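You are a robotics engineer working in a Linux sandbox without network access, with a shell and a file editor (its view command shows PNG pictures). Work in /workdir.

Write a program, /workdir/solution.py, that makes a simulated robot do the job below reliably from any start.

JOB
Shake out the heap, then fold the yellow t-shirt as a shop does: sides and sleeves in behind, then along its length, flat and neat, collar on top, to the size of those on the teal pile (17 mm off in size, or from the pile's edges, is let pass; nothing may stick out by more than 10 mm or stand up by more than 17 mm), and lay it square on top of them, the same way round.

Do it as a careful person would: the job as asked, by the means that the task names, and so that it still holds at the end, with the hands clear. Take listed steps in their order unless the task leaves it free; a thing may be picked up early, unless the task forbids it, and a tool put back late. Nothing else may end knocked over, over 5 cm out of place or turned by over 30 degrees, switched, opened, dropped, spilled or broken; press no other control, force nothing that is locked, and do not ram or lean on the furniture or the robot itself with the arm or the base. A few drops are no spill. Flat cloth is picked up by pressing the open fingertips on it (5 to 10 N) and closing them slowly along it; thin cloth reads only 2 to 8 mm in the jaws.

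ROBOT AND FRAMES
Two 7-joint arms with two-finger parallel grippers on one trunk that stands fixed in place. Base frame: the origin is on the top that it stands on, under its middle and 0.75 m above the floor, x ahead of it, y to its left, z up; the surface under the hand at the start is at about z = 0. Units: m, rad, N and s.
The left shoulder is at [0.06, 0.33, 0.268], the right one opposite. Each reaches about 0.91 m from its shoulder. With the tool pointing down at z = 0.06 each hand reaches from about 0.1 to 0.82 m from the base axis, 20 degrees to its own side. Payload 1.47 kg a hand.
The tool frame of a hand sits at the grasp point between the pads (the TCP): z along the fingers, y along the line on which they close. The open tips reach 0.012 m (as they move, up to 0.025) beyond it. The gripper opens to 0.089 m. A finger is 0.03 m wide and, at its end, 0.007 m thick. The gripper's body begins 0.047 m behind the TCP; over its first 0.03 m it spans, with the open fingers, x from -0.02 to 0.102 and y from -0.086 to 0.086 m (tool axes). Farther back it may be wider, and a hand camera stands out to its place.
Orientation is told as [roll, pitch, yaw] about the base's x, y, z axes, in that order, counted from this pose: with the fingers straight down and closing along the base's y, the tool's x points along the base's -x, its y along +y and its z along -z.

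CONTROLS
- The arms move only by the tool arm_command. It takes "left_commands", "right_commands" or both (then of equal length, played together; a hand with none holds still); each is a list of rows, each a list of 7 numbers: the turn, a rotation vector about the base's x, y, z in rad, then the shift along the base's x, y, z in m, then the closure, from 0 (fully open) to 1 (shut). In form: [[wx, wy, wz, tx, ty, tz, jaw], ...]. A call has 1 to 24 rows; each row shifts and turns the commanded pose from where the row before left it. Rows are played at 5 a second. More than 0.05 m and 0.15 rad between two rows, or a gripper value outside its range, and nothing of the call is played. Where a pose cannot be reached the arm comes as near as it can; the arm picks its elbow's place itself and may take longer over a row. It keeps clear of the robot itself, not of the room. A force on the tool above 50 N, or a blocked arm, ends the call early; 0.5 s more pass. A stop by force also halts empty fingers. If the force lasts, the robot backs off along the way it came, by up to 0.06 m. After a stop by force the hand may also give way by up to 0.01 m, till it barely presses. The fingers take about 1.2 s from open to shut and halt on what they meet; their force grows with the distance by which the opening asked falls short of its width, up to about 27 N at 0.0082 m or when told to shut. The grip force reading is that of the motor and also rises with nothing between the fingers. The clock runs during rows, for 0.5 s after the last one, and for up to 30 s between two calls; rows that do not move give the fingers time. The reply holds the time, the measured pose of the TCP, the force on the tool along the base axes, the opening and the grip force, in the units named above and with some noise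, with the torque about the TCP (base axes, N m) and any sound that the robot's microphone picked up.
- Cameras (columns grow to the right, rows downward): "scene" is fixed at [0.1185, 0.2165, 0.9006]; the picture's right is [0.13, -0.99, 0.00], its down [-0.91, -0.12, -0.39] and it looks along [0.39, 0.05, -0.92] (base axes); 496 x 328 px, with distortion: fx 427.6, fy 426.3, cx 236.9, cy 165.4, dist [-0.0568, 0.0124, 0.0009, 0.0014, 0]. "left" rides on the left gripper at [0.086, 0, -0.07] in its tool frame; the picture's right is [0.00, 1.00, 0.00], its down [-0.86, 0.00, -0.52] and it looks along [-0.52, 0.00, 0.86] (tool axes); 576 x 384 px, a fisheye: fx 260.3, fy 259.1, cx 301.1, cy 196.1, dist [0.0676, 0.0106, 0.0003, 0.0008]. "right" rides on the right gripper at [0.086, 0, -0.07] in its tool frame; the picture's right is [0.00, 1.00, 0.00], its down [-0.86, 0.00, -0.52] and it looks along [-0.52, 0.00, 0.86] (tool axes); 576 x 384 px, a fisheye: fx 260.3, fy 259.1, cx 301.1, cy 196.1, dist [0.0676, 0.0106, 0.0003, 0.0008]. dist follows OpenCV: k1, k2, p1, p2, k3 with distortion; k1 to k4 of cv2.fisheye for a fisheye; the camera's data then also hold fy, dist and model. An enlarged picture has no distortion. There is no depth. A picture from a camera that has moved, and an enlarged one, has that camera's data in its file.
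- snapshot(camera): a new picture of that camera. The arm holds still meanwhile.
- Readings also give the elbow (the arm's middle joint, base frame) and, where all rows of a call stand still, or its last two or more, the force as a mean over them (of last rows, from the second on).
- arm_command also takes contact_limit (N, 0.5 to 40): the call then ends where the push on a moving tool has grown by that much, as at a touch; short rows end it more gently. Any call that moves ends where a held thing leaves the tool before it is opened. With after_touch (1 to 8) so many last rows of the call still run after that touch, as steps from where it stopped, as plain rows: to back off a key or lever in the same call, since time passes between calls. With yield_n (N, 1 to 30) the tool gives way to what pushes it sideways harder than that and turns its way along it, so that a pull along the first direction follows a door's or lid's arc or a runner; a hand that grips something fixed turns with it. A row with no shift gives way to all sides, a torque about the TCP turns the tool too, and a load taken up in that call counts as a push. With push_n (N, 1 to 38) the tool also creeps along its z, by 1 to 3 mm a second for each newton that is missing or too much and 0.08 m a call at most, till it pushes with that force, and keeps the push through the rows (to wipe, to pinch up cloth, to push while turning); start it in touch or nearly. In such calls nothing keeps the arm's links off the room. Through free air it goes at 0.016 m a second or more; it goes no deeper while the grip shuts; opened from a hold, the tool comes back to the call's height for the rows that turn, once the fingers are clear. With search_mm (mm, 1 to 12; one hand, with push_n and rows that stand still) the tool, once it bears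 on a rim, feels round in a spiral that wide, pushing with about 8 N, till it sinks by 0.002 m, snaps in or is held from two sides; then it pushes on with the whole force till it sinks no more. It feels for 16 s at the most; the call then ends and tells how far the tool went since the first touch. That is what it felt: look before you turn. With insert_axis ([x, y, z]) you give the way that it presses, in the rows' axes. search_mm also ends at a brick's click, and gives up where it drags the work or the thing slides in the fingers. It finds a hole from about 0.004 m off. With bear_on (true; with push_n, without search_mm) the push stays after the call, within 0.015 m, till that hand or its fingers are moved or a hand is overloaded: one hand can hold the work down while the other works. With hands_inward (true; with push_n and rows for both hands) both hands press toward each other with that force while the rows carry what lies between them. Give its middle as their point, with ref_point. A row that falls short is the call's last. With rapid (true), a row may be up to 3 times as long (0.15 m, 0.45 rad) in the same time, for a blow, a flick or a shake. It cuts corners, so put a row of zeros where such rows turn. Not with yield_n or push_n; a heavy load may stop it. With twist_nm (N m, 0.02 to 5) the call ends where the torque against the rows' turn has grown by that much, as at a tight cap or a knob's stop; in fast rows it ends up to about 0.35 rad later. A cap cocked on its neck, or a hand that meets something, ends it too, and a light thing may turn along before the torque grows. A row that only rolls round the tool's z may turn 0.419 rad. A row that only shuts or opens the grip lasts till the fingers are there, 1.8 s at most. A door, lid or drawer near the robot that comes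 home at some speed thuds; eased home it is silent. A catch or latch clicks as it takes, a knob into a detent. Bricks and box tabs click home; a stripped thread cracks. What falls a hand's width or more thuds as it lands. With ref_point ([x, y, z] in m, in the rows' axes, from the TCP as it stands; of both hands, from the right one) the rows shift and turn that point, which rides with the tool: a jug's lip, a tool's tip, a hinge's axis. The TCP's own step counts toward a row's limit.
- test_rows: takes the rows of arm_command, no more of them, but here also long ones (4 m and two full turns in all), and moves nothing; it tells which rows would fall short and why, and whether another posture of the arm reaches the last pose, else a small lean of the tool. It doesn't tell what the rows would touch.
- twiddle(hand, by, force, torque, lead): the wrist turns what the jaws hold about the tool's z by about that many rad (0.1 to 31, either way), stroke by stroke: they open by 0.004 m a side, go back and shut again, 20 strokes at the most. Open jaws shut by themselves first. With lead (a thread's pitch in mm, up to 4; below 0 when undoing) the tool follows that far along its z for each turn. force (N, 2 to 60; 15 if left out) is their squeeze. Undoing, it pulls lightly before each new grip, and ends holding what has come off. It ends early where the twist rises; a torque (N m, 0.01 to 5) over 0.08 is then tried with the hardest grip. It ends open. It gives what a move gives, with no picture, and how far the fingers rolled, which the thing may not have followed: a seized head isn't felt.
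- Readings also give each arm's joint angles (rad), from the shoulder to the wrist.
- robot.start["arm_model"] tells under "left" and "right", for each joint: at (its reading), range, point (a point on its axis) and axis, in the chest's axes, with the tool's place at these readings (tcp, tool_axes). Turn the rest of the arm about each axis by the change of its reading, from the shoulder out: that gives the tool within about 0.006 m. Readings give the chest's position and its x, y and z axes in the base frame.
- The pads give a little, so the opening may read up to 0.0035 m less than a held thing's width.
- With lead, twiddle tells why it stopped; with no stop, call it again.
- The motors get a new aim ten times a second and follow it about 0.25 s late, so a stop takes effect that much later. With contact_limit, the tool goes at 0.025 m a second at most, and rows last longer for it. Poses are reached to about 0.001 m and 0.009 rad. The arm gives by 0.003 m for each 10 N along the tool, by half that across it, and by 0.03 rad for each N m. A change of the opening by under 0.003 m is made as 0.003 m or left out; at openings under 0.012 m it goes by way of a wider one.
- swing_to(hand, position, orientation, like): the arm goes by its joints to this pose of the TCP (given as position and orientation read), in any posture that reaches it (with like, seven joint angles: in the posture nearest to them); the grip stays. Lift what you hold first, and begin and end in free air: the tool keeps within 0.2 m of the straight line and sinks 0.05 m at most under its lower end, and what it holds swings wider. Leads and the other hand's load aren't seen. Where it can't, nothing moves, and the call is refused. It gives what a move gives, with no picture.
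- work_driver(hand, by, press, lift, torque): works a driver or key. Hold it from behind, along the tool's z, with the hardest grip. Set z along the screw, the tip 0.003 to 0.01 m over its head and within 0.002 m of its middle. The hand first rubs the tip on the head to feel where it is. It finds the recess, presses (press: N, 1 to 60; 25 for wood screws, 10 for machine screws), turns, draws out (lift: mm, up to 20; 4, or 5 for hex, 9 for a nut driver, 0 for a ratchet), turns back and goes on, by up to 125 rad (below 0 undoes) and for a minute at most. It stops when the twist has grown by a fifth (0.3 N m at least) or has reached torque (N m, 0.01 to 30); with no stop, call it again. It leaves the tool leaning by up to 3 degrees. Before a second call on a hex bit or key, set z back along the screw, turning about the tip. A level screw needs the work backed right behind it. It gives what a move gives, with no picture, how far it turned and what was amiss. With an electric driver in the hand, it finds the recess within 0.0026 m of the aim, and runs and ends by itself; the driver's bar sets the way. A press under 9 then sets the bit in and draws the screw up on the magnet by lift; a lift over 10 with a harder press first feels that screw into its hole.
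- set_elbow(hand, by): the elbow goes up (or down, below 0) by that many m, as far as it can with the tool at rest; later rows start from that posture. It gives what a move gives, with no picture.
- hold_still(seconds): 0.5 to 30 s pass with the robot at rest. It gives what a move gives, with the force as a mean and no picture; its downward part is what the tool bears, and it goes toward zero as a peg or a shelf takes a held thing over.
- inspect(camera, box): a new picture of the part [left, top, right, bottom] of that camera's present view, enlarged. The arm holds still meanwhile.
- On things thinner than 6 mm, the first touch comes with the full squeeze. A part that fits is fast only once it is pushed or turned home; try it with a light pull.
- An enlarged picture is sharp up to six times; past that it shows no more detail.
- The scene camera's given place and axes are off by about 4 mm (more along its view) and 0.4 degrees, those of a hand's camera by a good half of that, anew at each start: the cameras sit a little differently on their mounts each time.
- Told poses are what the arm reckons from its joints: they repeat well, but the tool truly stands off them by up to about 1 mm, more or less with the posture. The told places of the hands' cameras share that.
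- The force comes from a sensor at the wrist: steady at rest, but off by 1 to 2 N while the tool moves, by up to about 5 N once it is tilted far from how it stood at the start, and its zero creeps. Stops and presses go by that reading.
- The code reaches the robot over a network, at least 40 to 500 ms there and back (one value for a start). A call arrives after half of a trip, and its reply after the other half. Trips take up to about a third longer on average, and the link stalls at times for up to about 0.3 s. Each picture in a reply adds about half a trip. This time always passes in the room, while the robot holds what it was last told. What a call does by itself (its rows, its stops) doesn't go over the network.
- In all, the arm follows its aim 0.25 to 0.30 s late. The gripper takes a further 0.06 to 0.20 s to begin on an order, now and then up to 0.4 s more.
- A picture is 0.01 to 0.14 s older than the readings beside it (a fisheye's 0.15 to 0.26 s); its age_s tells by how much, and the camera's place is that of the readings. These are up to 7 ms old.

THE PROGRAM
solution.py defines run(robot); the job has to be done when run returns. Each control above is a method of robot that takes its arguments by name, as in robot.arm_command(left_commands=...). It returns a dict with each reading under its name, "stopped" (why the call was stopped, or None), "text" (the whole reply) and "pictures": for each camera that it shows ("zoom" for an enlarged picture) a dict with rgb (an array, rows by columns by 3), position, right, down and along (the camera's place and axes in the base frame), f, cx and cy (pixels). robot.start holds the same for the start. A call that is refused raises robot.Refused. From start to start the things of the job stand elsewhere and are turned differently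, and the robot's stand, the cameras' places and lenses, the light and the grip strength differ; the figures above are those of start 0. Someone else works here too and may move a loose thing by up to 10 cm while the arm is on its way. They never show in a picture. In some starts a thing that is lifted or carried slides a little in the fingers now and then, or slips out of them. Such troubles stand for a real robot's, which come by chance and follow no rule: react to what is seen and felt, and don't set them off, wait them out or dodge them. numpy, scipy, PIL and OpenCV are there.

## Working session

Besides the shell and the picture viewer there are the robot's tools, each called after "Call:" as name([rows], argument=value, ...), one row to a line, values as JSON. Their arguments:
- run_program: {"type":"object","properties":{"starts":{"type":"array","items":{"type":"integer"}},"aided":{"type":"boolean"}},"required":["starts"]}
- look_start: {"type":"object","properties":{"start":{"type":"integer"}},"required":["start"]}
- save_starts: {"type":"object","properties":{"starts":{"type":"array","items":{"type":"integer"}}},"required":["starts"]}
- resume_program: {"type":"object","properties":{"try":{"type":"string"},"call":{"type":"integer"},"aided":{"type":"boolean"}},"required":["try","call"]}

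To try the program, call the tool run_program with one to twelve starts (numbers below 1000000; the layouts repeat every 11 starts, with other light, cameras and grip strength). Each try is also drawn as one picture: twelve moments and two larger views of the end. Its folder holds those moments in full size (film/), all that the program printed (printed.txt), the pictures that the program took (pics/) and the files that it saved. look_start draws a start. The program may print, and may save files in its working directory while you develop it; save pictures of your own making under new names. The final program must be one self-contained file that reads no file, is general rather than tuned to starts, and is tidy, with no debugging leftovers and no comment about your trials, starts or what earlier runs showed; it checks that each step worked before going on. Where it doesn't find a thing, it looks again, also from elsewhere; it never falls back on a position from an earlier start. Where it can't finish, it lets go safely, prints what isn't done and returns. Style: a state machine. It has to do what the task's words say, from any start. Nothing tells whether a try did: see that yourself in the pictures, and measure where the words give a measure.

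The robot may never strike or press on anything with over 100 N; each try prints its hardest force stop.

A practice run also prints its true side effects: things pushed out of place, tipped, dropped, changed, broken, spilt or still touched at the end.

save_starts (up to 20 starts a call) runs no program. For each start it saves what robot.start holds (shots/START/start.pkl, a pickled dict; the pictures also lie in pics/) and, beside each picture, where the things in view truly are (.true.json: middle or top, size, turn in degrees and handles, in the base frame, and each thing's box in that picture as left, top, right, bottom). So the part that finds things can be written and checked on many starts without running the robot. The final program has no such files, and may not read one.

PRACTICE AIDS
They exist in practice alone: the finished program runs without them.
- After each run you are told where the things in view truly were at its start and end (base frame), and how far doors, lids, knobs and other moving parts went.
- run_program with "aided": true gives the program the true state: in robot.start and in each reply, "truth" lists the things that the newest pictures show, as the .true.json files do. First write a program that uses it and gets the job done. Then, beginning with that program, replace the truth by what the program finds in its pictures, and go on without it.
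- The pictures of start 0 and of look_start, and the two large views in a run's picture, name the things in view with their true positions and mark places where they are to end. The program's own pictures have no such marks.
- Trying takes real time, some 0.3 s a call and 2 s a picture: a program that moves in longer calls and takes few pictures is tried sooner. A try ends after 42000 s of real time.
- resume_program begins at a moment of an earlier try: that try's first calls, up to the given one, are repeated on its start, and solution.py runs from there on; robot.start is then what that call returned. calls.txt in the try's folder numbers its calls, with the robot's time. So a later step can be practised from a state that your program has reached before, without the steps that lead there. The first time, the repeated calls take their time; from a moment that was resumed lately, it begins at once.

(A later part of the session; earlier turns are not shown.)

View /workdir/view/s3.png

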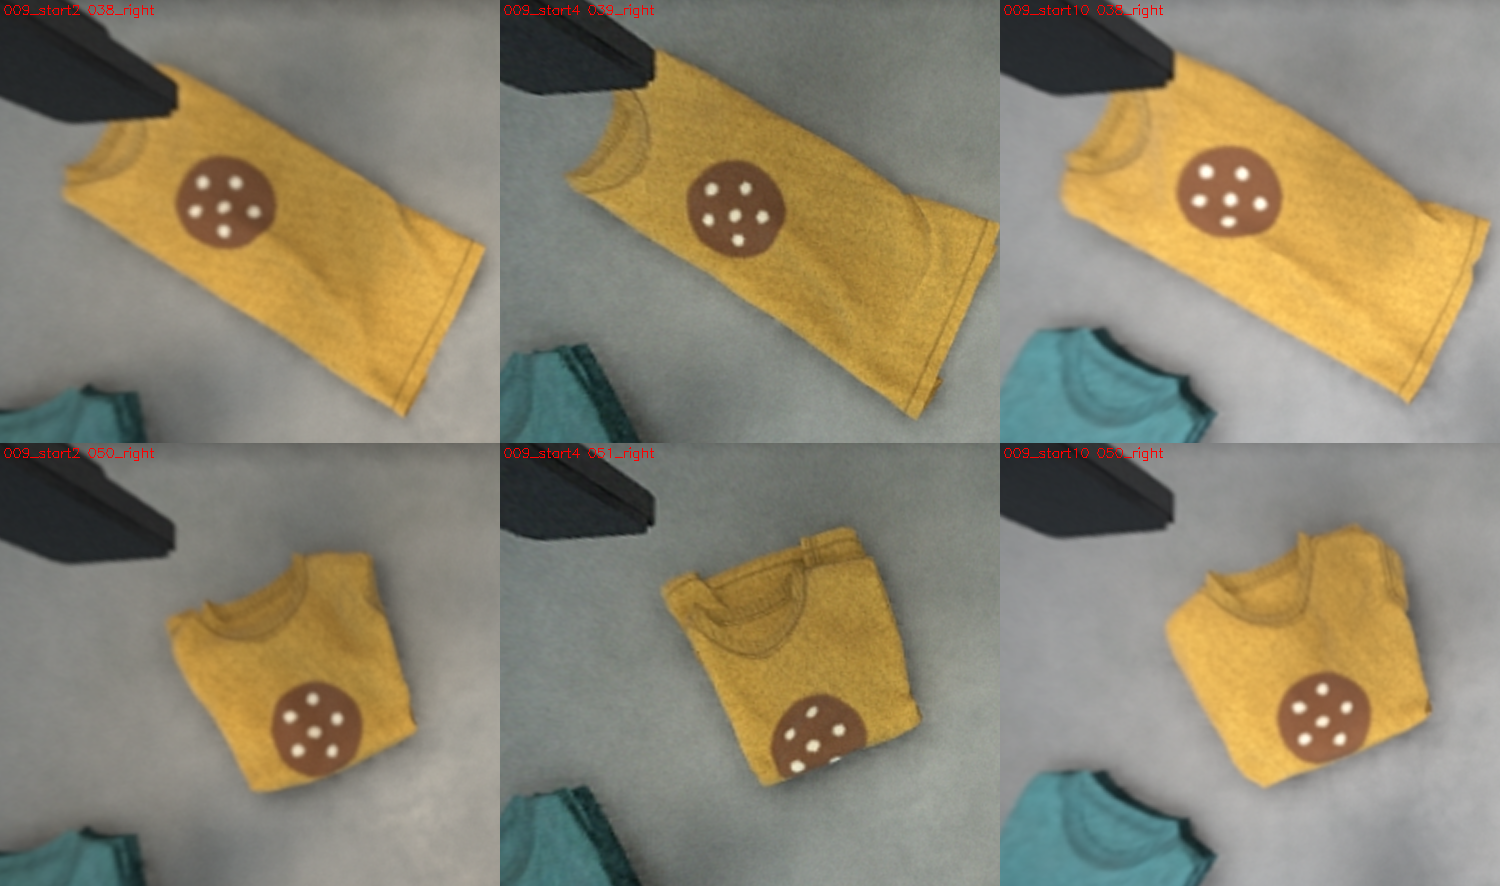

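```bash
cd /workdir; ls; ls dev; wc -l dev/*.py
```

```text
__pycache__
dev
log.txt
pics
runs
shots
solution.py
start0
view
armconst.py
base.py
cam.py
e1.py
e2.py
e3.py
env.py
ids.py
kin.py
lib1.py
mk.sh
mock.py
mont.py
mot.py
nth.sh
orth.py
pics.sh
    1 dev/armconst.py
   37 dev/base.py
   48 dev/cam.py
   49 dev/e1.py
   79 dev/e2.py
  104 dev/e3.py
    9 dev/env.py
    2 dev/ids.py
   28 dev/kin.py
   39 dev/lib1.py
   86 dev/mock.py
   15 dev/mont.py
  143 dev/mot.py
    9 dev/orth.py
  649 total
```

```bash
cd /workdir; cat dev/mot.py
```

```text
import time, pickle
import numpy as np, cv2
from scipy.spatial.transform import Rotation
HANDS=('left','right')
SHOULDER={'left':np.array([0.06,0.33,0.268]),'right':np.array([0.06,-0.33,0.268])}
DOWN=np.diag([-1.,1.,-1.]); TIP=0.025; OPEN=0.089
def unit(v): v=np.asarray(v,float); return v/(np.linalg.norm(v)+1e-12)
def perp(v): return np.array([-v[1],v[0]])
def ang(v): return float(np.arctan2(v[1],v[0]))
def dirv(a): return np.array([np.cos(a),np.sin(a)])
def frame(s): return Rotation.from_rotvec([s[5],-s[4],0]).as_matrix()@Rotation.from_rotvec([0,0,s[3]]).as_matrix()@DOWN
def pose(xy,z,yaw,lean=(0,0),gap=0.): return np.array([xy[0],xy[1],z,yaw,lean[0],lean[1],gap],float)
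def alter(s,xy=None,z=None,yaw=None,lean=None,gap=None,dz=0.,dxy=(0,0)):
    s=s.copy()
    if xy is not None: s[:2]=xy
    if z is not None: s[2]=z
    if yaw is not None: s[3]=yaw
    if lean is not None: s[4:6]=lean
    if gap is not None: s[6]=gap
    s[2]+=dz; s[:2]+=dxy
    return s
def azimuth(h,xy): return ang(np.asarray(xy)[:2]-SHOULDER[h][:2])
def wrap_yaw(h,xy,yaw,about=-np.pi,period=2*np.pi):
    c=azimuth(h,xy)+about
    return c+(yaw-c+period/2)%period-period/2
def stretch(h,s):
    z=frame(s)[:,2]; t=s[:3]-0.272*z-SHOULDER[h]; a=t@z
    return float(np.hypot(a,np.linalg.norm(t-a*z)-0.076))
def in_reach(h,s,along=None,limit=0.62):
    d=unit(s[:2]-SHOULDER[h][:2])
    if along is not None: d=unit(along)*np.sign(d@along)
    best=s
    for a in np.arange(0,1.2,0.04):
        c=alter(s,lean=s[4:6]+a*d)
        if stretch(h,c)<stretch(h,best): best=c
        if stretch(h,c)<=limit: return c
    return best
def tip_rise(gap):
    return 0.055-np.sqrt(0.055**2-(gap/2-0.009)**2)
class Arms:
    def __init__(s,robot):
        s.robot=robot; s.last=robot.start; s.at={}; s.n=0
        for h in HANDS:
            s.at[h]=s.measured(h); g=s.last[h+'_finger_gap']; s.at[h][6]=g if g>0.015 else 0.
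    def measured(s,h):
        R=Rotation.from_euler('xyz',s.last[h+'_orientation']).as_matrix()@DOWN; z=R[:,2]
        tip=np.array(s.last[h+'_position'])+TIP*z
        m=pose(tip,tip[2],0,unit(z[:2])*np.arccos(np.clip(-z[2],-1,1)))
        x=frame(m).T@R[:,0]; yaw=-ang(x)
        if h in s.at: m[3]=s.at[h][3]+(yaw-s.at[h][3]+np.pi)%(2*np.pi)-np.pi; m[6]=s.at[h][6]
        else: m[3]=wrap_yaw(h,tip,yaw,s.last[h+'_joint angles'][6]*(1 if h=='left' else -1)-np.pi)
        return m
    def gap(s,h): return s.last[h+'_finger_gap']
    def force(s,h): return np.array(s.last[h+'_force'])
    def track(s,legs,speed=0.045,turn=0.135):
        """legs: dicts hand->pose, optional 'n' (least rows)"""
        at=dict(s.at); out=[]
        for leg in legs:
            n=leg.get('n',1)
            for h in HANDS:
                if h in leg:
                    d=leg[h]-at[h]; a=np.hypot(d[3],np.linalg.norm(d[4:6]))
                    a=max(a,abs(d[3])+0.5*np.linalg.norm(d[4:6]))
                    n=max(n,int(np.ceil((np.linalg.norm(d[:3])+TIP*np.linalg.norm(d[4:6]))/speed)),int(np.ceil(a/turn)))
            out+=[{h:at[h]+(leg.get(h,at[h])-at[h])*(i+1)/n for h in HANDS} for i in range(n)]
            at=out[-1]
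        return out
    def move(s,*legs,fast=False,speed=None,**opt):
        tr=s.track(legs,speed or (0.11 if fast else 0.045),0.33 if fast else 0.135)
        hands=[h for h in HANDS if any(h in l for l in legs)]
        tr=s.track([{h:fit(h,t[h]) if strain(h,t[h],t[h][None,4:6])[0]>0.008 and t[h][2]>0.02 else t[h] for h in hands} for t in tr],*((0.14,0.42) if fast else (0.0485,0.145)))
        if fast: opt['rapid']=True
        for i in range(0,len(tr),24):
            cmd={}
            for h in hands:
                seq=[s.at[h]]+[t[h] for t in tr[i:i+24]]; R=[frame(v) for v in seq]; P=[v[:3]-TIP*r[:,2] for v,r in zip(seq,R)]
                cmd[h+'_commands']=[[*map(float,Rotation.from_matrix(R[k+1]@R[k].T).as_rotvec()),*map(float,P[k+1]-P[k]),float(np.clip(1-seq[k+1][6]/OPEN,0,1))] for k in range(len(seq)-1)]
                s.at[h]=seq[-1]
            s.last=s.robot.arm_command(**cmd,**opt); st=s.last['stopped']; s.n+=1
            for h in hands:
                m=s.measured(h)
                if st or np.linalg.norm((m-s.at[h])[:3])>0.012 or np.abs((m-s.at[h])[3:6]).max()>0.08:
                    if not st: print('OFF',s.n,h,np.round(m-s.at[h],3))
                    s.at[h]=m
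            if st: print('STOP',s.n,st[:90]); return False
        return True
def camera_pose(h,cam,pitch,yaw):
    """pose with the camera at cam; pitch 0 = looking straight down, >0 = tipped towards the fingers' side"""
    x=-dirv(yaw); s=pose((0,0),0,yaw,x*(0.541-pitch),OPEN); R=frame(s)
    s[:3]=np.array(cam)-R@np.array([0.086,0,-0.07-TIP]); return s
T0=time.time()
LOG=open('log.txt','a',buffering=1)
def log(*x): print(*x,file=LOG)
def stamp(a,tag):
    L=a.last
    log('[%4.0fs t=%.1f #%d] %s'%(time.time()-T0,L['time'],a.n,tag),*['%s %s f%s g%.4f'%(h[0],np.round(a.measured(h)[:6],3).tolist(),L[h+'_force'],a.gap(h)) for h in HANDS],'q',np.round(L['left_joint angles'],2).tolist(),np.round(L['right_joint angles'],2).tolist())
def truth(r,tag=''):
    for t in r.get('truth',[]):
        if t['name'].startswith('yellow'):
            log('  TRUTH',tag,t['own_corners'],'neck',t['neck'],'top',t['top_z'],'open',t['lies_open']); return t
def shot(a,c,tag=''):
    r=a.robot.snapshot(camera=c); a.n+=1; t=truth(r,tag+' '+c); return r['pictures'][c],t

def pinch(a,pts,hover=0.025):
    pts={h:alter(s,dz=0.008*np.linalg.norm(s[4:6])) for h,s in pts.items()}
    lo={h:alter(s,z=s[2]-tip_rise(s[6])) for h,s in pts.items()}
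    legs=[{h:alter(s,gap=s[6]*f,z=s[2]-tip_rise(s[6]*min(1,f+0.2)),yaw=s[3]+0.01*(i%2==0)) for h,s in pts.items()} for i,f in enumerate([1,0.8,0.6,0.4,0.2,0,0,0])]
    a.move({h:alter(s,dz=hover) for h,s in pts.items()},{**lo,'n':2},*legs); stamp(a,'pinched')
def release(a,hands,back=0.05,gap=0.025):
    at={h:a.at[h] for h in hands}; z={h:frame(at[h])[:,2] for h in hands}
    legs=[{h:alter(at[h],gap=gap,yaw=at[h][3]+0.01*(i%2==0)) for h in hands} for i in range(4)]
    a.move(*legs,{**{h:alter(at[h],gap=gap,dxy=-back*z[h][:2],dz=-back*z[h][2]+0.01) for h in hands},'n':3}); stamp(a,'released')
ROOM={'wall':0.74}
BALLS=np.array([[0,0.068,-0.085,0.02],[0,-0.068,-0.085,0.02],[0.084,0,-0.095,0.022],[0,0,-0.11,0.042],[0,0,-0.17,0.045],[0,0,-0.23,0.045],[0,0,-0.29,0.048]])
def balls(h,s,leans):
    R=Rotation.from_rotvec(np.c_[leans[:,1],-leans[:,0],np.zeros(len(leans))]).as_matrix()@frame(alter(s,lean=(0,0)))
    P=s[:3]+np.einsum('nij,kj->nki',R,BALLS[:,:3]); z=R[:,:,2]; W=s[:3]-0.272*z; t=SHOULDER[h]-W
    t-=z*(t*z).sum(1)[:,None]; W=W+0.076*t/(np.linalg.norm(t,axis=1)[:,None]+1e-9)
    return np.concatenate([P,W[:,None]],1),np.r_[BALLS[:,3],0.05]
def strain(h,s,leans,other=None):
    P,r=balls(h,s,leans); x,y,z=P[...,0],P[...,1],P[...,2]; wall=ROOM['wall']
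    room=[wall-0.012-x,z-0.008,np.hypot(np.maximum(wall-0.24-x,0),np.maximum(0.58-z,0))-0.02,np.hypot(x+0.02,y)-0.035,np.hypot(np.maximum(np.hypot(x,y)-0.05,0),np.maximum(z-0.09,0))-0.01]
    room+=[np.hypot(np.hypot(x-b[0],y-b[1]),np.maximum(z-0.28,0))-0.08 for b in SHOULDER.values()]
    if other is not None:
        Q,q=balls(HANDS[h=='left'],other,other[None,4:6]); room.append((np.linalg.norm(P[:,:,None]-Q[0],axis=-1)-q).min(-1)-0.015)
    d=np.linalg.norm(P[:,-1]-SHOULDER[h],axis=1)
    arm=P[:,-1,:2]-SHOULDER[h][:2]; to=np.array([-0.02,0])-SHOULDER[h][:2]
    pole=np.linalg.norm(to-arm*np.clip(arm@to/(arm*arm).sum(1),0,1)[:,None],axis=1)
    return np.maximum(0.085-pole,0)+np.maximum(r-np.min(room,0),0).max(1)+np.maximum(d-0.625,0)+np.maximum(0.2-d,0)
def fit(h,s,axis=None,other=None,stiff=3.):
    """lean the tool as little as clears the room; leaning across axis costs stiff times as much"""
    az=azimuth(h,s[:2]-0.2*frame(s)[:2,2]); s=alter(s,yaw=np.clip(s[3],az-5.8,az-0.45))
    if strain(h,s,s[None,4:6],other)[0]==0: return s
    axis=unit(s[:2]-SHOULDER[h][:2]) if axis is None else unit(axis); best=np.zeros(2)
    for step in (0.12,0.025):
        g=np.arange(-11,12)*step if step>0.1 else np.arange(-5,6)*step; D=best+np.stack(np.meshgrid(g,g),-1).reshape(-1,2)
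        L=s[4:6]+D[:,:1]*axis+D[:,1:]*perp(axis); v=strain(h,s,L,other)
        k=np.argmin(200*v+D[:,0]**2+stiff*D[:,1]**2+10*(np.linalg.norm(L,axis=1)>1.5)); best=D[k]
    if v[k]>0.004: log('STRAIN',h,np.round(s,2),round(v[k],3))
    return alter(s,lean=L[k])
def fit2(P,axis=None,stiff=3.):
    P={h:fit(h,s,axis,stiff=stiff) for h,s in P.items()}
    P['right']=fit('right',P['right'],axis,P['left'],stiff); P['left']=fit('left',P['left'],axis,P['right'],stiff); return P
```

```bash
cd /workdir; cat dev/e3.py; cat dev/cam.py; cat dev/mk.sh
```

```text
def zoom(a,c,box):
    r=a.robot.inspect(camera=c,box=box); a.n+=1; return r['pictures']['zoom']
def look(a,tag,y=-0.47):
    L=a.at['left']
    up={h:alter(a.at[h],z=max(a.at[h][2],0.10)) for h in HANDS}
    a.move(up,{'left':pose((0.40,0.36),0.18,L[3],gap=0.04),'right':camera_pose('right',(0.40,y,0.45),0.40,-1.5*np.pi)},fast=True,speed=0.07); stamp(a,'look '+tag)
    p,t=shot(a,'right',tag); return View(p),t
def pile_of(r):
    for t in r.get('truth',[]):
        if t['name'].startswith('folded') and t['centre'][2]>0.02: return np.array(t['centre'][:2]),np.radians(t['yaw']+90)
def first(a,robot):
    t=truth(robot.start,'start')
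    c2,c3=np.array(t['own_corners'][2][:2]),np.array(t['own_corners'][3][:2]); u=unit(c3-c2); v=perp(u); c=np.array(t['centre'][:2])
    a.move({h:alter(a.at[h],z=0.24,dxy=(-0.02,0)) for h in HANDS},{'left':camera_pose('left',(c[0]-0.03,c[1],0.40),-0.25,-np.pi),'right':camera_pose('right',(0.33,0.06,0.40),0.3,-2.6)},fast=True)
    shot(a,'left'); r=robot.snapshot(camera='right'); pile=pile_of(r) or pile_of(robot.start); log('pile',pile)
    far=c3+0.016*u+0.002*v
    L=pose(far,0.0005,wrap_yaw('left',far,ang(-u)),gap=0.042)
    near=c2-0.002*u+0.003*v; d=dirv(ang(u)+0.25); al=perp(d)
    R=pose(near,0.001,wrap_yaw('right',near,ang(d)-np.pi/2,-4.2,np.pi),0.4*al*np.sign(al[1]),gap=0.05); R=in_reach('right',R,al)
    a.move({'left':alter(L,z=0.12),'right':alter(R,z=0.12)},fast=True,speed=0.08); stamp(a,'above')
    pinch(a,{'left':L,'right':R})
    turn=np.pi/2-ang(u); yl=L[3]+turn; yr=min(R[3]+turn,-0.6)
    def both(x,y,z,lean,w=0.243):
        return {'left':in_reach('left',pose((x,y+w),z,yl,(lean,0))),'right':in_reach('right',pose((x,y-w),z,yr,(lean,0)))}
    a.move({'left':alter(L,z=0.1,gap=0,dxy=0.02*u),'right':alter(R,z=0.1,gap=0,dxy=-0.02*u)},
           {'left':pose((0.42,0.3),0.22,(L[3]+yl)/2),'right':pose((0.30,0.0),0.22,(R[3]+yr)/2,(0,0.3))},
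           both(0.33,0,0.36,0.2,0.21),both(0.33,-0.04,0.42,0.2)); stamp(a,'high')
    a.move(both(0.30,-0.27,0.34,0.1),both(0.35,-0.27,0.29,0.15),both(0.50,-0.27,0.12,0.2),both(0.61,-0.27,0.025,0.25),both(0.62,-0.27,0.012,0.3)); stamp(a,'laid')
    release(a,HANDS); return pile
def second(a,t,V):
    h0,h1=[np.array(c[:2]) for c in t['own_corners'][:2]]; m=unit(h0-h1); up=-perp(m)
    G={h:pose(c+0.008*up-V['inset']*o,0.0005,ang(up)-1.5*np.pi,gap=0.042) for h,(c,o) in {'left':(h0,m),'right':(h1,-m)}.items()}
    a.move({h:alter(G[h],z=0.08) for h in HANDS},fast=True,speed=0.08)
    pinch(a,G); w=np.linalg.norm((G['left']-G['right'])[:2])/2+V['taut']
    th=0.2; d=dirv(th); n=perp(d); H=np.array([0.245,-0.29])
    def both(s,z,lean): return fit2({h:pose(H+s*d+sg*w*n,z,G[h][3]+th-ang(up),lean*d) for h,sg in(('left',1),('right',-1))},d)
    a.move({h:alter(G[h],z=0.05,gap=0) for h in HANDS},both(0.22,0.25,0.6),both(0.33,0.42,1.15),both(0.39,0.445,1.35),{**both(0.40,0.445,1.35),'n':2}); stamp(a,'hem high'); shot(a,'right','hang')
    a.move(both(0.385,0.41,1.3),both(0.33,0.35,1.1),both(0.20,0.215,0.7),both(0.06,0.07,0.4),both(0.015,0.022,0.3),both(0.0,0.009,0.3)); stamp(a,'laid2')
    release(a,HANDS)
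def third(a,t,V):
    h0,h1=[np.array(c[:2]) for c in t['own_corners'][:2]]; N=np.array(t['neck'][:2]); H=(h0+h1)/2; up=unit(N-H); m=perp(up)
    Ph=H+0.095*unit(h0-h1)+0.006*up; Ps=N+0.095*m-V['sh']*up; e=unit(Ps-Ph); w=np.linalg.norm(Ps-Ph)/2+0.002
    G=fit2({'left':pose(Ps,V['z'],ang(e)-2*np.pi,gap=V['gap']),'right':pose(Ph,V['z'],ang(e)-np.pi,gap=V['gap'])},e,100)
    a.move({h:alter(G[h],z=0.10) for h in HANDS},fast=True,speed=0.08); shot(a,'left'); shot(a,'right')
    pinch(a,G)
    th=1.05; d=dirv(th); b=-perp(d); M=np.array([0.42,-0.09]); ap=V['gap']/2-0.004
    def both(s,z,lean,fw=0.):
        o=fit2({h:pose(M+s*b+sg*w*d,z,G[h][3]+th-ang(e),lean*b) for h,sg in(('left',1),('right',-1))},b)
        for p in o.values(): p[:3]+=ap*frame(p)[:,2]
        return o
    a.move({h:alter(G[h],z=0.04,gap=0) for h in HANDS},both(0.02,0.2,0.2,0.2),both(0.0,0.37,0.3,0.55),{**both(0.0,0.38,0.3,0.55),'n':2}); stamp(a,'line high'); shot(a,'left','hang'); shot(a,'right')
    k=V['k']
    a.move(both(k-0.355,0.355,0.3,0.55),both(k-0.27,0.27,0.3,0.35),both(k-0.185,0.185,0.3,0.1),both(0.15,0.165,0.35),both(0.08,0.10,0.5),both(0.02,0.045,0.6),both(0.,0.012+ap*0.82,0.6)); stamp(a,'side folded')
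    release(a,HANDS); return M+0.095*b,d
def strip(view,c,d,half=0.15):
    res=0.002; x1,y1=0.74,0.25; im=view.ortho(0.1,x1,-0.62,y1,res,0.008).astype(float)
    y=((im[...,0]+im[...,1])/2-im[...,2])/(im.sum(-1)/3+1)>0.4
    n,lab,st,_=cv2.connectedComponentsWithStats(cv2.morphologyEx(y.astype(np.uint8),cv2.MORPH_OPEN,np.ones((3,3))))
    if n<2: return c+0.215*d,d,0.19
    r,q=np.nonzero(lab==1+st[1:,4].argmax()); P=np.c_[x1-r*res,y1-q*res]
    for _ in range(2):
        A=(P-c)@d; B=(P-c)@perp(d); s=np.linspace(-half,half,16); E=np.array([[B[np.abs(A-v)<0.01].min(),B[np.abs(A-v)<0.01].max()] if (np.abs(A-v)<0.01).any() else [-0.095,0.095] for v in s])
        f=np.polyfit(s,E.mean(1),1); c=c+f[1]*perp(d); d=unit(d+f[0]*perp(d))
    A=(P-c)@d; log('strip',c,d,'width',np.round(E[:,1]-E[:,0],3).tolist(),'len',A.min(),A.max())
    return c+np.percentile(A,99.8)*d,d,float(np.median(E[6:10,1]-E[6:10,0]))
def pair(a,F,d,w,z,gap):
    m=perp(d); G=fit2({h:pose(F+sg*w*m,z,ang(d)-1.5*np.pi,-sg*0.12*m,gap) for h,sg in(('left',1),('right',-1))},m,30); ap=gap/2-0.004
    a.move({h:alter(G[h],z=0.10) for h in HANDS},fast=True,speed=0.07); pinch(a,G)
    def both(xy,z,t,lean=0.):
        o=fit2({h:pose(np.array(xy)+sg*w*perp(dirv(t)),z,t-1.5*np.pi,lean*dirv(t)-sg*0.12*perp(dirv(t))) for h,sg in(('left',1),('right',-1))},dirv(t),1.5)
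        for p in o.values(): p[:3]+=ap*frame(p)[:,2]
        return o
    return both,ap
def fourth(a,top,d,wd,V):
    F=top-0.226*d; t0=ang(d); pk=V['peel']; both,ap=pair(a,F,d,wd/2-0.016,0.003+V['z'],V['gap4'])
    th=0.4; u=dirv(th); B=np.array([0.40,-0.22])
    a.move(both(F,0.04,t0),both(F+0.08*pk*d,0.13,t0,0.2),both(F+0.15*pk*d,0.235,t0,0.6),{**both(B+0.23*u,0.25,th,0.8),'n':3}); stamp(a,'packet high'); shot(a,'left','hang'); shot(a,'right')
    a.move(both(B+0.215*u,0.22,th,0.7),both(B+0.12*u,0.13,th,0.5),both(B+0.04*u,0.055,th,0.5),both(B,0.014+0.9*ap,th,0.5)); stamp(a,'packet laid')
    release(a,HANDS); return B+0.115*u,u
def fifth(a,top,d,wd,pile,V):
    both,ap=pair(a,top-0.035*d,d,wd/2-0.018,0.004+V['z'],0.06); t0=ang(d); F=top-0.035*d; c,th=pile; u=dirv(th); E=c+0.08*u
    a.move(both(F,0.05,t0),both(F-0.08*d,0.14,t0,0.2),both(F-0.16*d,0.23,t0,0.3),{**both(E-0.2*u,0.27,th),'n':3}); stamp(a,'packet high'); shot(a,'left','hang'); shot(a,'right')
    a.move(both(E-0.19*u,0.245,th),both(E-0.10*u,0.16,th,-0.1),both(E-0.03*u,0.09,th,-0.3),both(E,0.058+0.9*ap,th,-0.45)); stamp(a,'on pile'); release(a,HANDS)
def zlay(a,top,d,wd,pile,V):
    F=top-0.022*d; both,ap=pair(a,F,d,wd/2-0.018,0.002+V['z'],0.045); t0=ang(d); c,th=pile; u=dirv(th); E=c+0.092*u
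    a.move(both(F,0.04,t0),both(F-0.12*d,0.19,t0,0.3),both(F-0.25*d,0.38,t0,0.7),both((0.36,-0.03),0.47,(t0+th)/2,0.3),{**both(E,0.47,th,0.2),'n':3}); stamp(a,'strip high'); shot(a,'left','hang'); shot(a,'right'); shot(a,'scene')
    a.move(both(E-0.015*u,0.44,th,0.15),both(E-0.11*u,0.35,th),both(E-0.21*u,0.25,th),both(E-0.10*u,0.16,th,-0.1),both(E-0.03*u,0.09,th,-0.3),both(E,0.058+0.9*ap,th,-0.45)); stamp(a,'on pile'); release(a,HANDS)
def final(a,c):
    a.move({h:alter(a.at[h],z=0.17) for h in HANDS},{'left':pose((0.42,0.36),0.2,a.at['left'][3],gap=0.04),'right':camera_pose('right',(c[0]+0.08,c[1],0.40),0.30,-3.2)},fast=True,speed=0.07)
    shot(a,'right','end'); shot(a,'scene','end')
def run(robot):
    a=Arms(robot); i=[0,1,2,3,4,5,7,8,9,10,11,12].index(which(robot))
    V=dict(inset=[0.018,0.008][i%2],taut=[0.0,0.003][i//2%2],gap=[0.036,0.05,0.064][i%3],z=[0.0005,-0.001][i//6],sh=0.012,k=[0.38,0.40][i//3%2],gap4=[0.064,0.044][i%2],peel=[1,0,1,0,0,1,1,0,1,0,0,1][i],out=1)
    log('variant',i,V); mock=hasattr(robot,'shelf')
    pile=first(a,robot); v,t=look(a,'S1')
    if mock: t={'own_corners':[[0.355,-0.135,0],[0.37,-0.445,0]]}
    second(a,t,V); v,t=look(a,'S2')
    if mock: t={'own_corners':[[0.215,-0.14,0],[0.275,-0.44,0]],'neck':[0.655,-0.207,0]}
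    c,d=third(a,t,V); v,t=look(a,'S3',-0.33)
    S=(c+0.215*d,d,0.19) if mock else strip(v,c,d)
    if i%4==3: zlay(a,*S,pile,V)
    else:
        c,d=fourth(a,*S,V); v,t=look(a,'S4',-0.33); fifth(a,*((c+0.115*d,d,0.19) if mock else strip(v,c,d,0.07)),pile,V)
    final(a,pile[0])
import numpy as np, cv2, json, pickle
class View:
    def __init__(s,p):
        s.rgb=np.asarray(p['rgb']); s.c=np.array(p['position'],float)
        A=np.array([p['right'],p['down'],p['along']],float); U,_,Vt=np.linalg.svd(A); s.A=U@Vt
        s.f=np.array([p['f'],p.get('fy',p['f'])],float); s.pp=np.array([p['cx'],p['cy']],float)
        s.k=np.array(p.get('dist',np.zeros(5)),float); s.fish=p.get('model')=='fisheye'
    def project(s,P):
        q=(np.asarray(P,float)-s.c)@s.A.T
        if s.fish:
            r=np.hypot(q[...,0],q[...,1])+1e-12; t=np.arctan2(r,q[...,2]); t2=t*t
            d=t*(1+t2*(s.k[0]+t2*(s.k[1]+t2*(s.k[2]+t2*s.k[3]))))
            return q[...,:2]*(d/r)[...,None]*s.f+s.pp
        z=np.maximum(q[...,2],1e-3); x=q[...,0]/z; y=q[...,1]/z; r2=np.minimum(x*x+y*y,2.)
        k1,k2,p1,p2,k3=s.k; g=1+r2*(k1+r2*(k2+r2*k3))
        return np.stack([x*g+2*p1*x*y+p2*(r2+2*x*x),y*g+p1*(r2+2*y*y)+2*p2*x*y],-1)*s.f+s.pp
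    def rays(s,uv):
        m=(np.asarray(uv,float)-s.pp)/s.f
        if s.fish:
            d=np.hypot(m[...,0],m[...,1])+1e-12; t=d.copy()
            for _ in range(12):
                t2=t*t; t=d/(1+t2*(s.k[0]+t2*(s.k[1]+t2*(s.k[2]+t2*s.k[3]))))
            q=np.concatenate([m*(np.sin(t)/d)[...,None],np.cos(t)[...,None]],-1)
        else:
            k1,k2,p1,p2,k3=s.k; x,y=m[...,0].copy(),m[...,1].copy()
            for _ in range(10):
                r2=x*x+y*y; g=1+r2*(k1+r2*(k2+r2*k3))
                x,y=(m[...,0]-2*p1*x*y-p2*(r2+2*x*x))/g,(m[...,1]-p1*(r2+2*y*y)-2*p2*x*y)/g
            q=np.stack([x,y,np.ones_like(x)],-1); q/=np.linalg.norm(q,axis=-1,keepdims=True)
        return q@s.A
    def on_plane(s,uv,z=0.,axis=2):
        d=s.rays(uv); return s.c+d*((z-s.c[axis])/d[...,axis])[...,None]
    def ortho(s,x0,x1,y0,y1,res=0.002,z=0.):
        X,Y=np.meshgrid(np.arange(x1,x0,-res),np.arange(y1,y0,-res),indexing='ij')
        uv=s.project(np.stack([X,Y,np.full_like(X,z)],-1)).astype(np.float32)
        return cv2.remap(s.rgb,uv[...,0],uv[...,1],cv2.INTER_CUBIC)
def load(png):
    p=json.load(open(png[:-4]+'.json')); p['rgb']=cv2.imread(png)[...,::-1].copy(); return View(p)
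def grid(im,x1,y1,res,step=0.1):
    im=im.copy()
    for x in np.arange(-1,1.5,step):
        r=int(round((x1-x)/res))
        if 0<=r<im.shape[0]: im[r,::4]=(255,0,0); cv2.putText(im,'%.2f'%x,(0,r-2),0,0.4,(255,0,0),1)
    for y in np.arange(-1.5,1.5,step):
        c=int(round((y1-y)/res))
        if 0<=c<im.shape[1]: im[::4,c]=(255,0,0); cv2.putText(im,'%.2f'%y,(c+2,12),0,0.4,(255,0,0),1)
    return im
def save(f,rgb): cv2.imwrite(f,np.ascontiguousarray(rgb[...,::-1]))
#!/bin/sh
cd /workdir; cat dev/mot.py dev/cam.py - > solution.py; python3 -m py_compile solution.py; date
```

```bash
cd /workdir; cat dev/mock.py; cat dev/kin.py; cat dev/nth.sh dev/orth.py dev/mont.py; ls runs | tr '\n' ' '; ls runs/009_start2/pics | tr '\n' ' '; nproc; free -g
```

```text
"""kinematic stand-in for the robot: checks row limits, reach, joint limits, shelf, wall, table, arm-arm distance"""
import sys,pickle,json,numpy as np
sys.path.insert(0,'/workdir/dev')
from kin import Kin
from scipy.spatial.transform import Rotation as Rot
R0=np.diag([-1.,1.,-1.])
def segd(a,b,c,d):
    t=np.linspace(0,1,9)[:,None]; P=a+(b-a)*t; Q=c+(d-c)*t
    return np.linalg.norm(P[:,None]-Q[None],axis=2).min()
class Refused(Exception): pass
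class Mock:
    Refused=Refused
    def __init__(s,n,verbose=True):
        d=pickle.load(open(f'/workdir/shots/{n}/start.pkl','rb')); s.start=d; s.n=n; s.verbose=verbose
        s.things=sum([json.load(open(f'/workdir/shots/{n}/pics/000_{c}.true.json'))['things'] for c in('left','right','scene')],[]); d['truth']=s.things
        s.K={h:Kin(d['arm_model'][h],np.array([0,0,0.268])) for h in('left','right')}
        s.q={h:s.K[h].q0.copy() for h in s.K}; s.cmd={h:list(s.K[h].fk(s.q[h])[:2]) for h in s.K}; s.gap={h:0.0888 for h in s.K}
        s.t=0; s.calls=0; s.shelf=0.45 if n%11==6 else 0.50; s.wall=s.shelf+0.24; s.warn=[]
    def caps(s,h):
        p,R,P,A=s.K[h].fk(s.q[h]); x,y,z=R.T; T=p-0.247*z; g=s.gap[h]/2
        return {'upper':(P[1],P[3],0.055),'fore':(P[3],P[4],0.05),'wrist':(P[4],T,0.045),'axis':(T,p-0.08*z,0.045),'palm':(p-0.065*z-0.06*y,p-0.065*z+0.06*y,0.025),
          'cam':(p-0.075*z+0.03*x,p-0.075*z+0.086*x,0.02),'f1':(p+0.01*z+(g+.004)*y,p-0.05*z+(g+.015)*y,0.011),'f2':(p+0.01*z-(g+.004)*y,p-0.05*z-(g+.015)*y,0.011),'base':(P[1],P[1]*[1,1,0]+[0,0,0.07],0.06)}
    def check(s,note):
        C={h:s.caps(h) for h in s.K}
        for h in C:
            for k,(a,b,r) in C[h].items():
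                P=a+(b-a)*np.linspace(0,1,7)[:,None]
                d=np.hypot(np.maximum(s.shelf-P[:,0],0),np.maximum(np.maximum(0.575-P[:,2],P[:,2]-0.66),0)).min()-r
                note(h+' '+k+' shelf',d,0.008); note(h+' '+k+' wall',s.wall-P[:,0].max()-r,0.004)
                if k[0]!='f' and k!='base' or k=='fore': note(h+' '+k+' table',P[:,2].min()-r,0.012)
                if k not in('base','upper'): note(h+' '+k+' pole',min(segd(a,b,np.array([-0.02,0,z]),np.array([-0.02,0,z+.2])) for z in(0,.2,.4))-r-0.015,0.005)
                if k in('axis','palm','cam','f1','f2','wrist'): note(h+' '+k+' ownbase',segd(a,b,*C[h]['base'][:2])-r-0.06,0.005)
        for k,(a,b,r) in C['left'].items():
            for k2,(c,d,r2) in C['right'].items():
                if np.linalg.norm(a+b-c-d)/2<0.5: note('arms '+k+'/'+k2,segd(a,b,c,d)-r-r2,0.005)
    def reply(s,pics=None):
        r={'stopped':None,'text':'','time':s.t,'pictures':pics or {},'truth':s.things}
        for h in s.K:
            p,R,P,A=s.K[h].fk(s.q[h])
            r.update({h+'_position':p.tolist(),h+'_orientation':Rot.from_matrix(R@R0.T).as_euler('xyz').tolist(),h+'_force':[0,0,0],h+'_finger_gap':max(s.gap[h],0.006),h+'_joint angles':s.q[h].tolist(),h+'_elbow':P[3].tolist(),h+'_grasp_force':0})
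        return r
    def row_done(s): pass
    def solve(s,h):
        K=s.K[h]; sg=1 if h=='left' else -1
        def rest(q):
            E=K.fk(q); P,A=E[2],E[3]; g=np.zeros(7); g[:3]=np.cross(A[:3],P[3]-P[:3])@np.array([0,0.45*sg,1.])*3
            return g+np.minimum(0,K.lim[:,1]-0.3-q)*3+np.maximum(0,K.lim[:,0]+0.3-q)*3
        q,e=K.ik(*s.cmd[h],s.q[h],30,rest)
        if e>0.002:
            p=s.cmd[h][0]-0.247*s.cmd[h][1][:,2]; az=np.arctan2(p[1]-0.33*sg,p[0]-0.06)
            for j3 in (0,1.2,-1.2):
                for j5 in (0,2,-2):
                    q2,e2=K.ik(*s.cmd[h],np.array([az,0,j3,1.8,j5,1.,s.q[h][6]]))
                    if e2<e: q,e=q2,e2
                    if e<0.002: return q,e
        return q,e
    def arm_command(s,left_commands=None,right_commands=None,rapid=False,**k):
        s.calls+=1; C={h:c for h,c in(('left',left_commands),('right',right_commands)) if c is not None}; n=len(list(C.values())[0]); m=3 if rapid else 1
        assert 1<=n<=24; W={}
        def note(k,v,lim):
            if v<lim and v<W.get(k,9): W[k]=v
        for i in range(n):
            still=True; dj=0
            for h,c in C.items():
                r=np.array(c[i]); assert np.linalg.norm(r[:3])<=0.15*m and np.linalg.norm(r[3:6])<=0.05*m and 0<=r[6]<=1,(h,r)
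                s.cmd[h]=[s.cmd[h][0]+r[3:6],Rot.from_rotvec(r[:3]).as_matrix()@s.cmd[h][1]]
                g=0.089*(1-r[6]); dj=max(dj,abs(g-s.gap[h])); s.gap[h]=g; still&=np.abs(r[:6]).max()<1e-9
                q,e=s.solve(h); s.q[h]=q; note(h+' unreachable',-e,-0.002)
                mg=np.minimum(q-s.K[h].lim[:,0],s.K[h].lim[:,1]-q); note(h+' j7',mg[6],0.06)
            if still and dj>1e-4: note('jaw-only row',0,1)
            s.check(note); s.t+=0.2; s.row_done()
        s.t+=0.7
        if W:
            s.warn.append((s.calls,W))
            if s.verbose: print('MOCK',s.calls,*['%s %.3f;'%(k,v) for k,v in sorted(W.items(),key=lambda x:x[1])[:2]])
        return s.reply()
    def snapshot(s,camera): s.calls+=1; s.t+=0.2; return s.reply({camera:s.start['pictures'][camera]})
    def inspect(s,camera,box): s.calls+=1; s.t+=0.2; return s.reply({'zoom':s.start['pictures'][camera]})
    def hold_still(s,seconds): s.calls+=1; s.t+=seconds; return s.reply()
if __name__=='__main__':
    import io,contextlib
    for n in map(int,sys.argv[1:]):
        g={}; exec(open('/workdir/solution.py').read(),g); m=Mock(n); b=io.StringIO()
        try:
            with contextlib.redirect_stdout(b): g['run'](m)
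        finally: print('start',n,'t=%.0f'%m.t,'calls',m.calls); print(*[l[5:]+' |' for l in b.getvalue().split('\n') if 'MOCK' in l][:7])
import numpy as np
from scipy.spatial.transform import Rotation as Rot
def axrot(a,t):
    K=np.array([[0,-a[2],a[1]],[a[2],0,-a[0]],[-a[1],a[0],0]])
    return np.eye(3)+np.sin(t)*K+(1-np.cos(t))*K@K
class Kin:
    def __init__(s,model,chest):
        s.q0=np.array(model['at']); s.lim=np.array(model['range']); s.pt=np.array(model['point'])+chest
        s.ax=np.array(model['axis']); s.ax/=np.linalg.norm(s.ax,axis=1,keepdims=True)
        s.tcp=np.array(model['tcp'])+chest; s.R=Rot.from_matrix(np.array(model['tool_axes']).T).as_matrix()
    def fk(s,q):
        R=np.eye(3); t=np.zeros(3); P=[];A=[]
        for i in range(7):
            P.append(R@s.pt[i]+t); A.append(R@s.ax[i])
            Q=axrot(s.ax[i],q[i]-s.q0[i]); t=t+R@(s.pt[i]-Q@s.pt[i]); R=R@Q
        return R@s.tcp+t,R@s.R,np.array(P),np.array(A)
    def ik(s,p,R,q,iters=60,rest=None):
        q=np.array(q,float)
        for i in range(iters):
            pp,RR,P,A=s.fk(q)
            e=np.r_[p-pp,0.3*Rot.from_matrix(R@RR.T).as_rotvec()]
            if np.linalg.norm(e)<2e-4 and (rest is None or i>15): break
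            J=np.vstack([np.cross(A,pp-P).T,0.3*A.T]); Ji=J.T@np.linalg.inv(J@J.T+1e-4*np.eye(6))
            d=Ji@e
            if rest is not None and i<iters-10: d+=(np.eye(7)-Ji@J)@(0.3*rest(q))
            d*=min(1,0.4/(np.abs(d).max()+1e-9))
            q=np.clip(q+d,s.lim[:,0]+0.03,s.lim[:,1]-0.03)
        return q,np.linalg.norm(e)
#!/bin/bash
# nth.sh run n pattern : the n-th picture matching pattern of each start of a run
for d in $(ls -d runs/$1_start* | sort -V); do ls $d/pics/*_${3:-right}.png | sed -n "$2p"; done
"""python3 dev/orth.py out cols files... : top views of hand-camera pictures, x 0.12..0.78, y -0.68..0.02"""
import sys,os; sys.path.insert(0,'/workdir/dev')
from cam import *; from mont import mont
box=eval(os.environ.get('BOX','(0.12,0.78,-0.68,0.02)')); W=int(os.environ.get('W',380)); z=float(os.environ.get('Z',0.004))
ims=[];labs=[]
for f in sys.argv[3:]:
    res=(box[3]-box[2])/W; im=load(f).ortho(*box,res=res,z=z); im=grid(im,box[1],box[3],res) if not os.environ.get('NOGRID') else im
    ims.append(np.ascontiguousarray(im[...,::-1])); p=f.split('/'); labs.append(p[-3]+' '+p[-1][:-4])
mont(ims,sys.argv[1],int(sys.argv[2]),W,labs)
import sys,cv2,numpy as np
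def mont(files,out,cols=4,w=480,labels=None):
    ims=[]
    for i,f in enumerate(files):
        im=cv2.imread(f) if isinstance(f,str) else f
        h=int(im.shape[0]*w/im.shape[1]); im=cv2.resize(im,(w,h),interpolation=cv2.INTER_AREA if w<im.shape[1] else cv2.INTER_CUBIC)
        lab=labels[i] if labels else (f[-28:] if isinstance(f,str) else str(i))
        cv2.putText(im,lab,(3,14),0,0.45,(0,0,255),1)
        ims.append(im)
    H=max(i.shape[0] for i in ims)
    ims=[np.pad(i,((0,H-i.shape[0]),(0,0),(0,0))) for i in ims]
    while len(ims)%cols: ims.append(ims[0]*0)
    cv2.imwrite(out,np.vstack([np.hstack(ims[i:i+cols]) for i in range(0,len(ims),cols)]))
if __name__=='__main__':
    mont(sys.argv[4:],sys.argv[1],int(sys.argv[2]),int(sys.argv[3]))
002_start1 003_start0 004_start0 005_start0 005_start11 006_start0 006_start1 006_start2 006_start3 006_start4 006_start5 007_start0 008_start0 008_start1 008_start10 008_start11 008_start12 008_start2 008_start3 008_start4 008_start5 008_start7 008_start8 008_start9 009_start0 009_start1 009_start10 009_start11 009_start12 009_start2 009_start3 009_start4 009_start5 009_start7 009_start8 009_start9 000_left.json 000_left.png 000_right.json 000_right.png 000_scene.json 000_scene.png 002_left.json 002_left.png 003_right.json 003_right.png 013_right.json 013_right.png 019_right.json 019_right.png 024_right.json 024_right.png 027_left.json 027_left.png 028_right.json 028_right.png 032_left.json 032_left.png 033_right.json 033_right.png 038_right.json 038_right.png 044_left.json 044_left.png 045_right.json 045_right.png 050_right.json 050_right.png 056_left.json 056_left.png 057_right.json 057_right.png 062_right.json 062_right.png 063_scene.json 063_scene.png 2
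               total        used        free      shared  buff/cache   available
Mem:               3           0           3           0           0           3
Swap:              0           0           0
```

```bash
cd /workdir; BOX="(0.1,0.76,-0.65,0.1)" W=380 Z=0.003 python3 dev/orth.py view/a.png 4 $(dev/nth.sh 009 5); ls -la view/a.png
```

```text
-rw-r--r-- 1 agent agent 2048245 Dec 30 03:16 view/a.png
```

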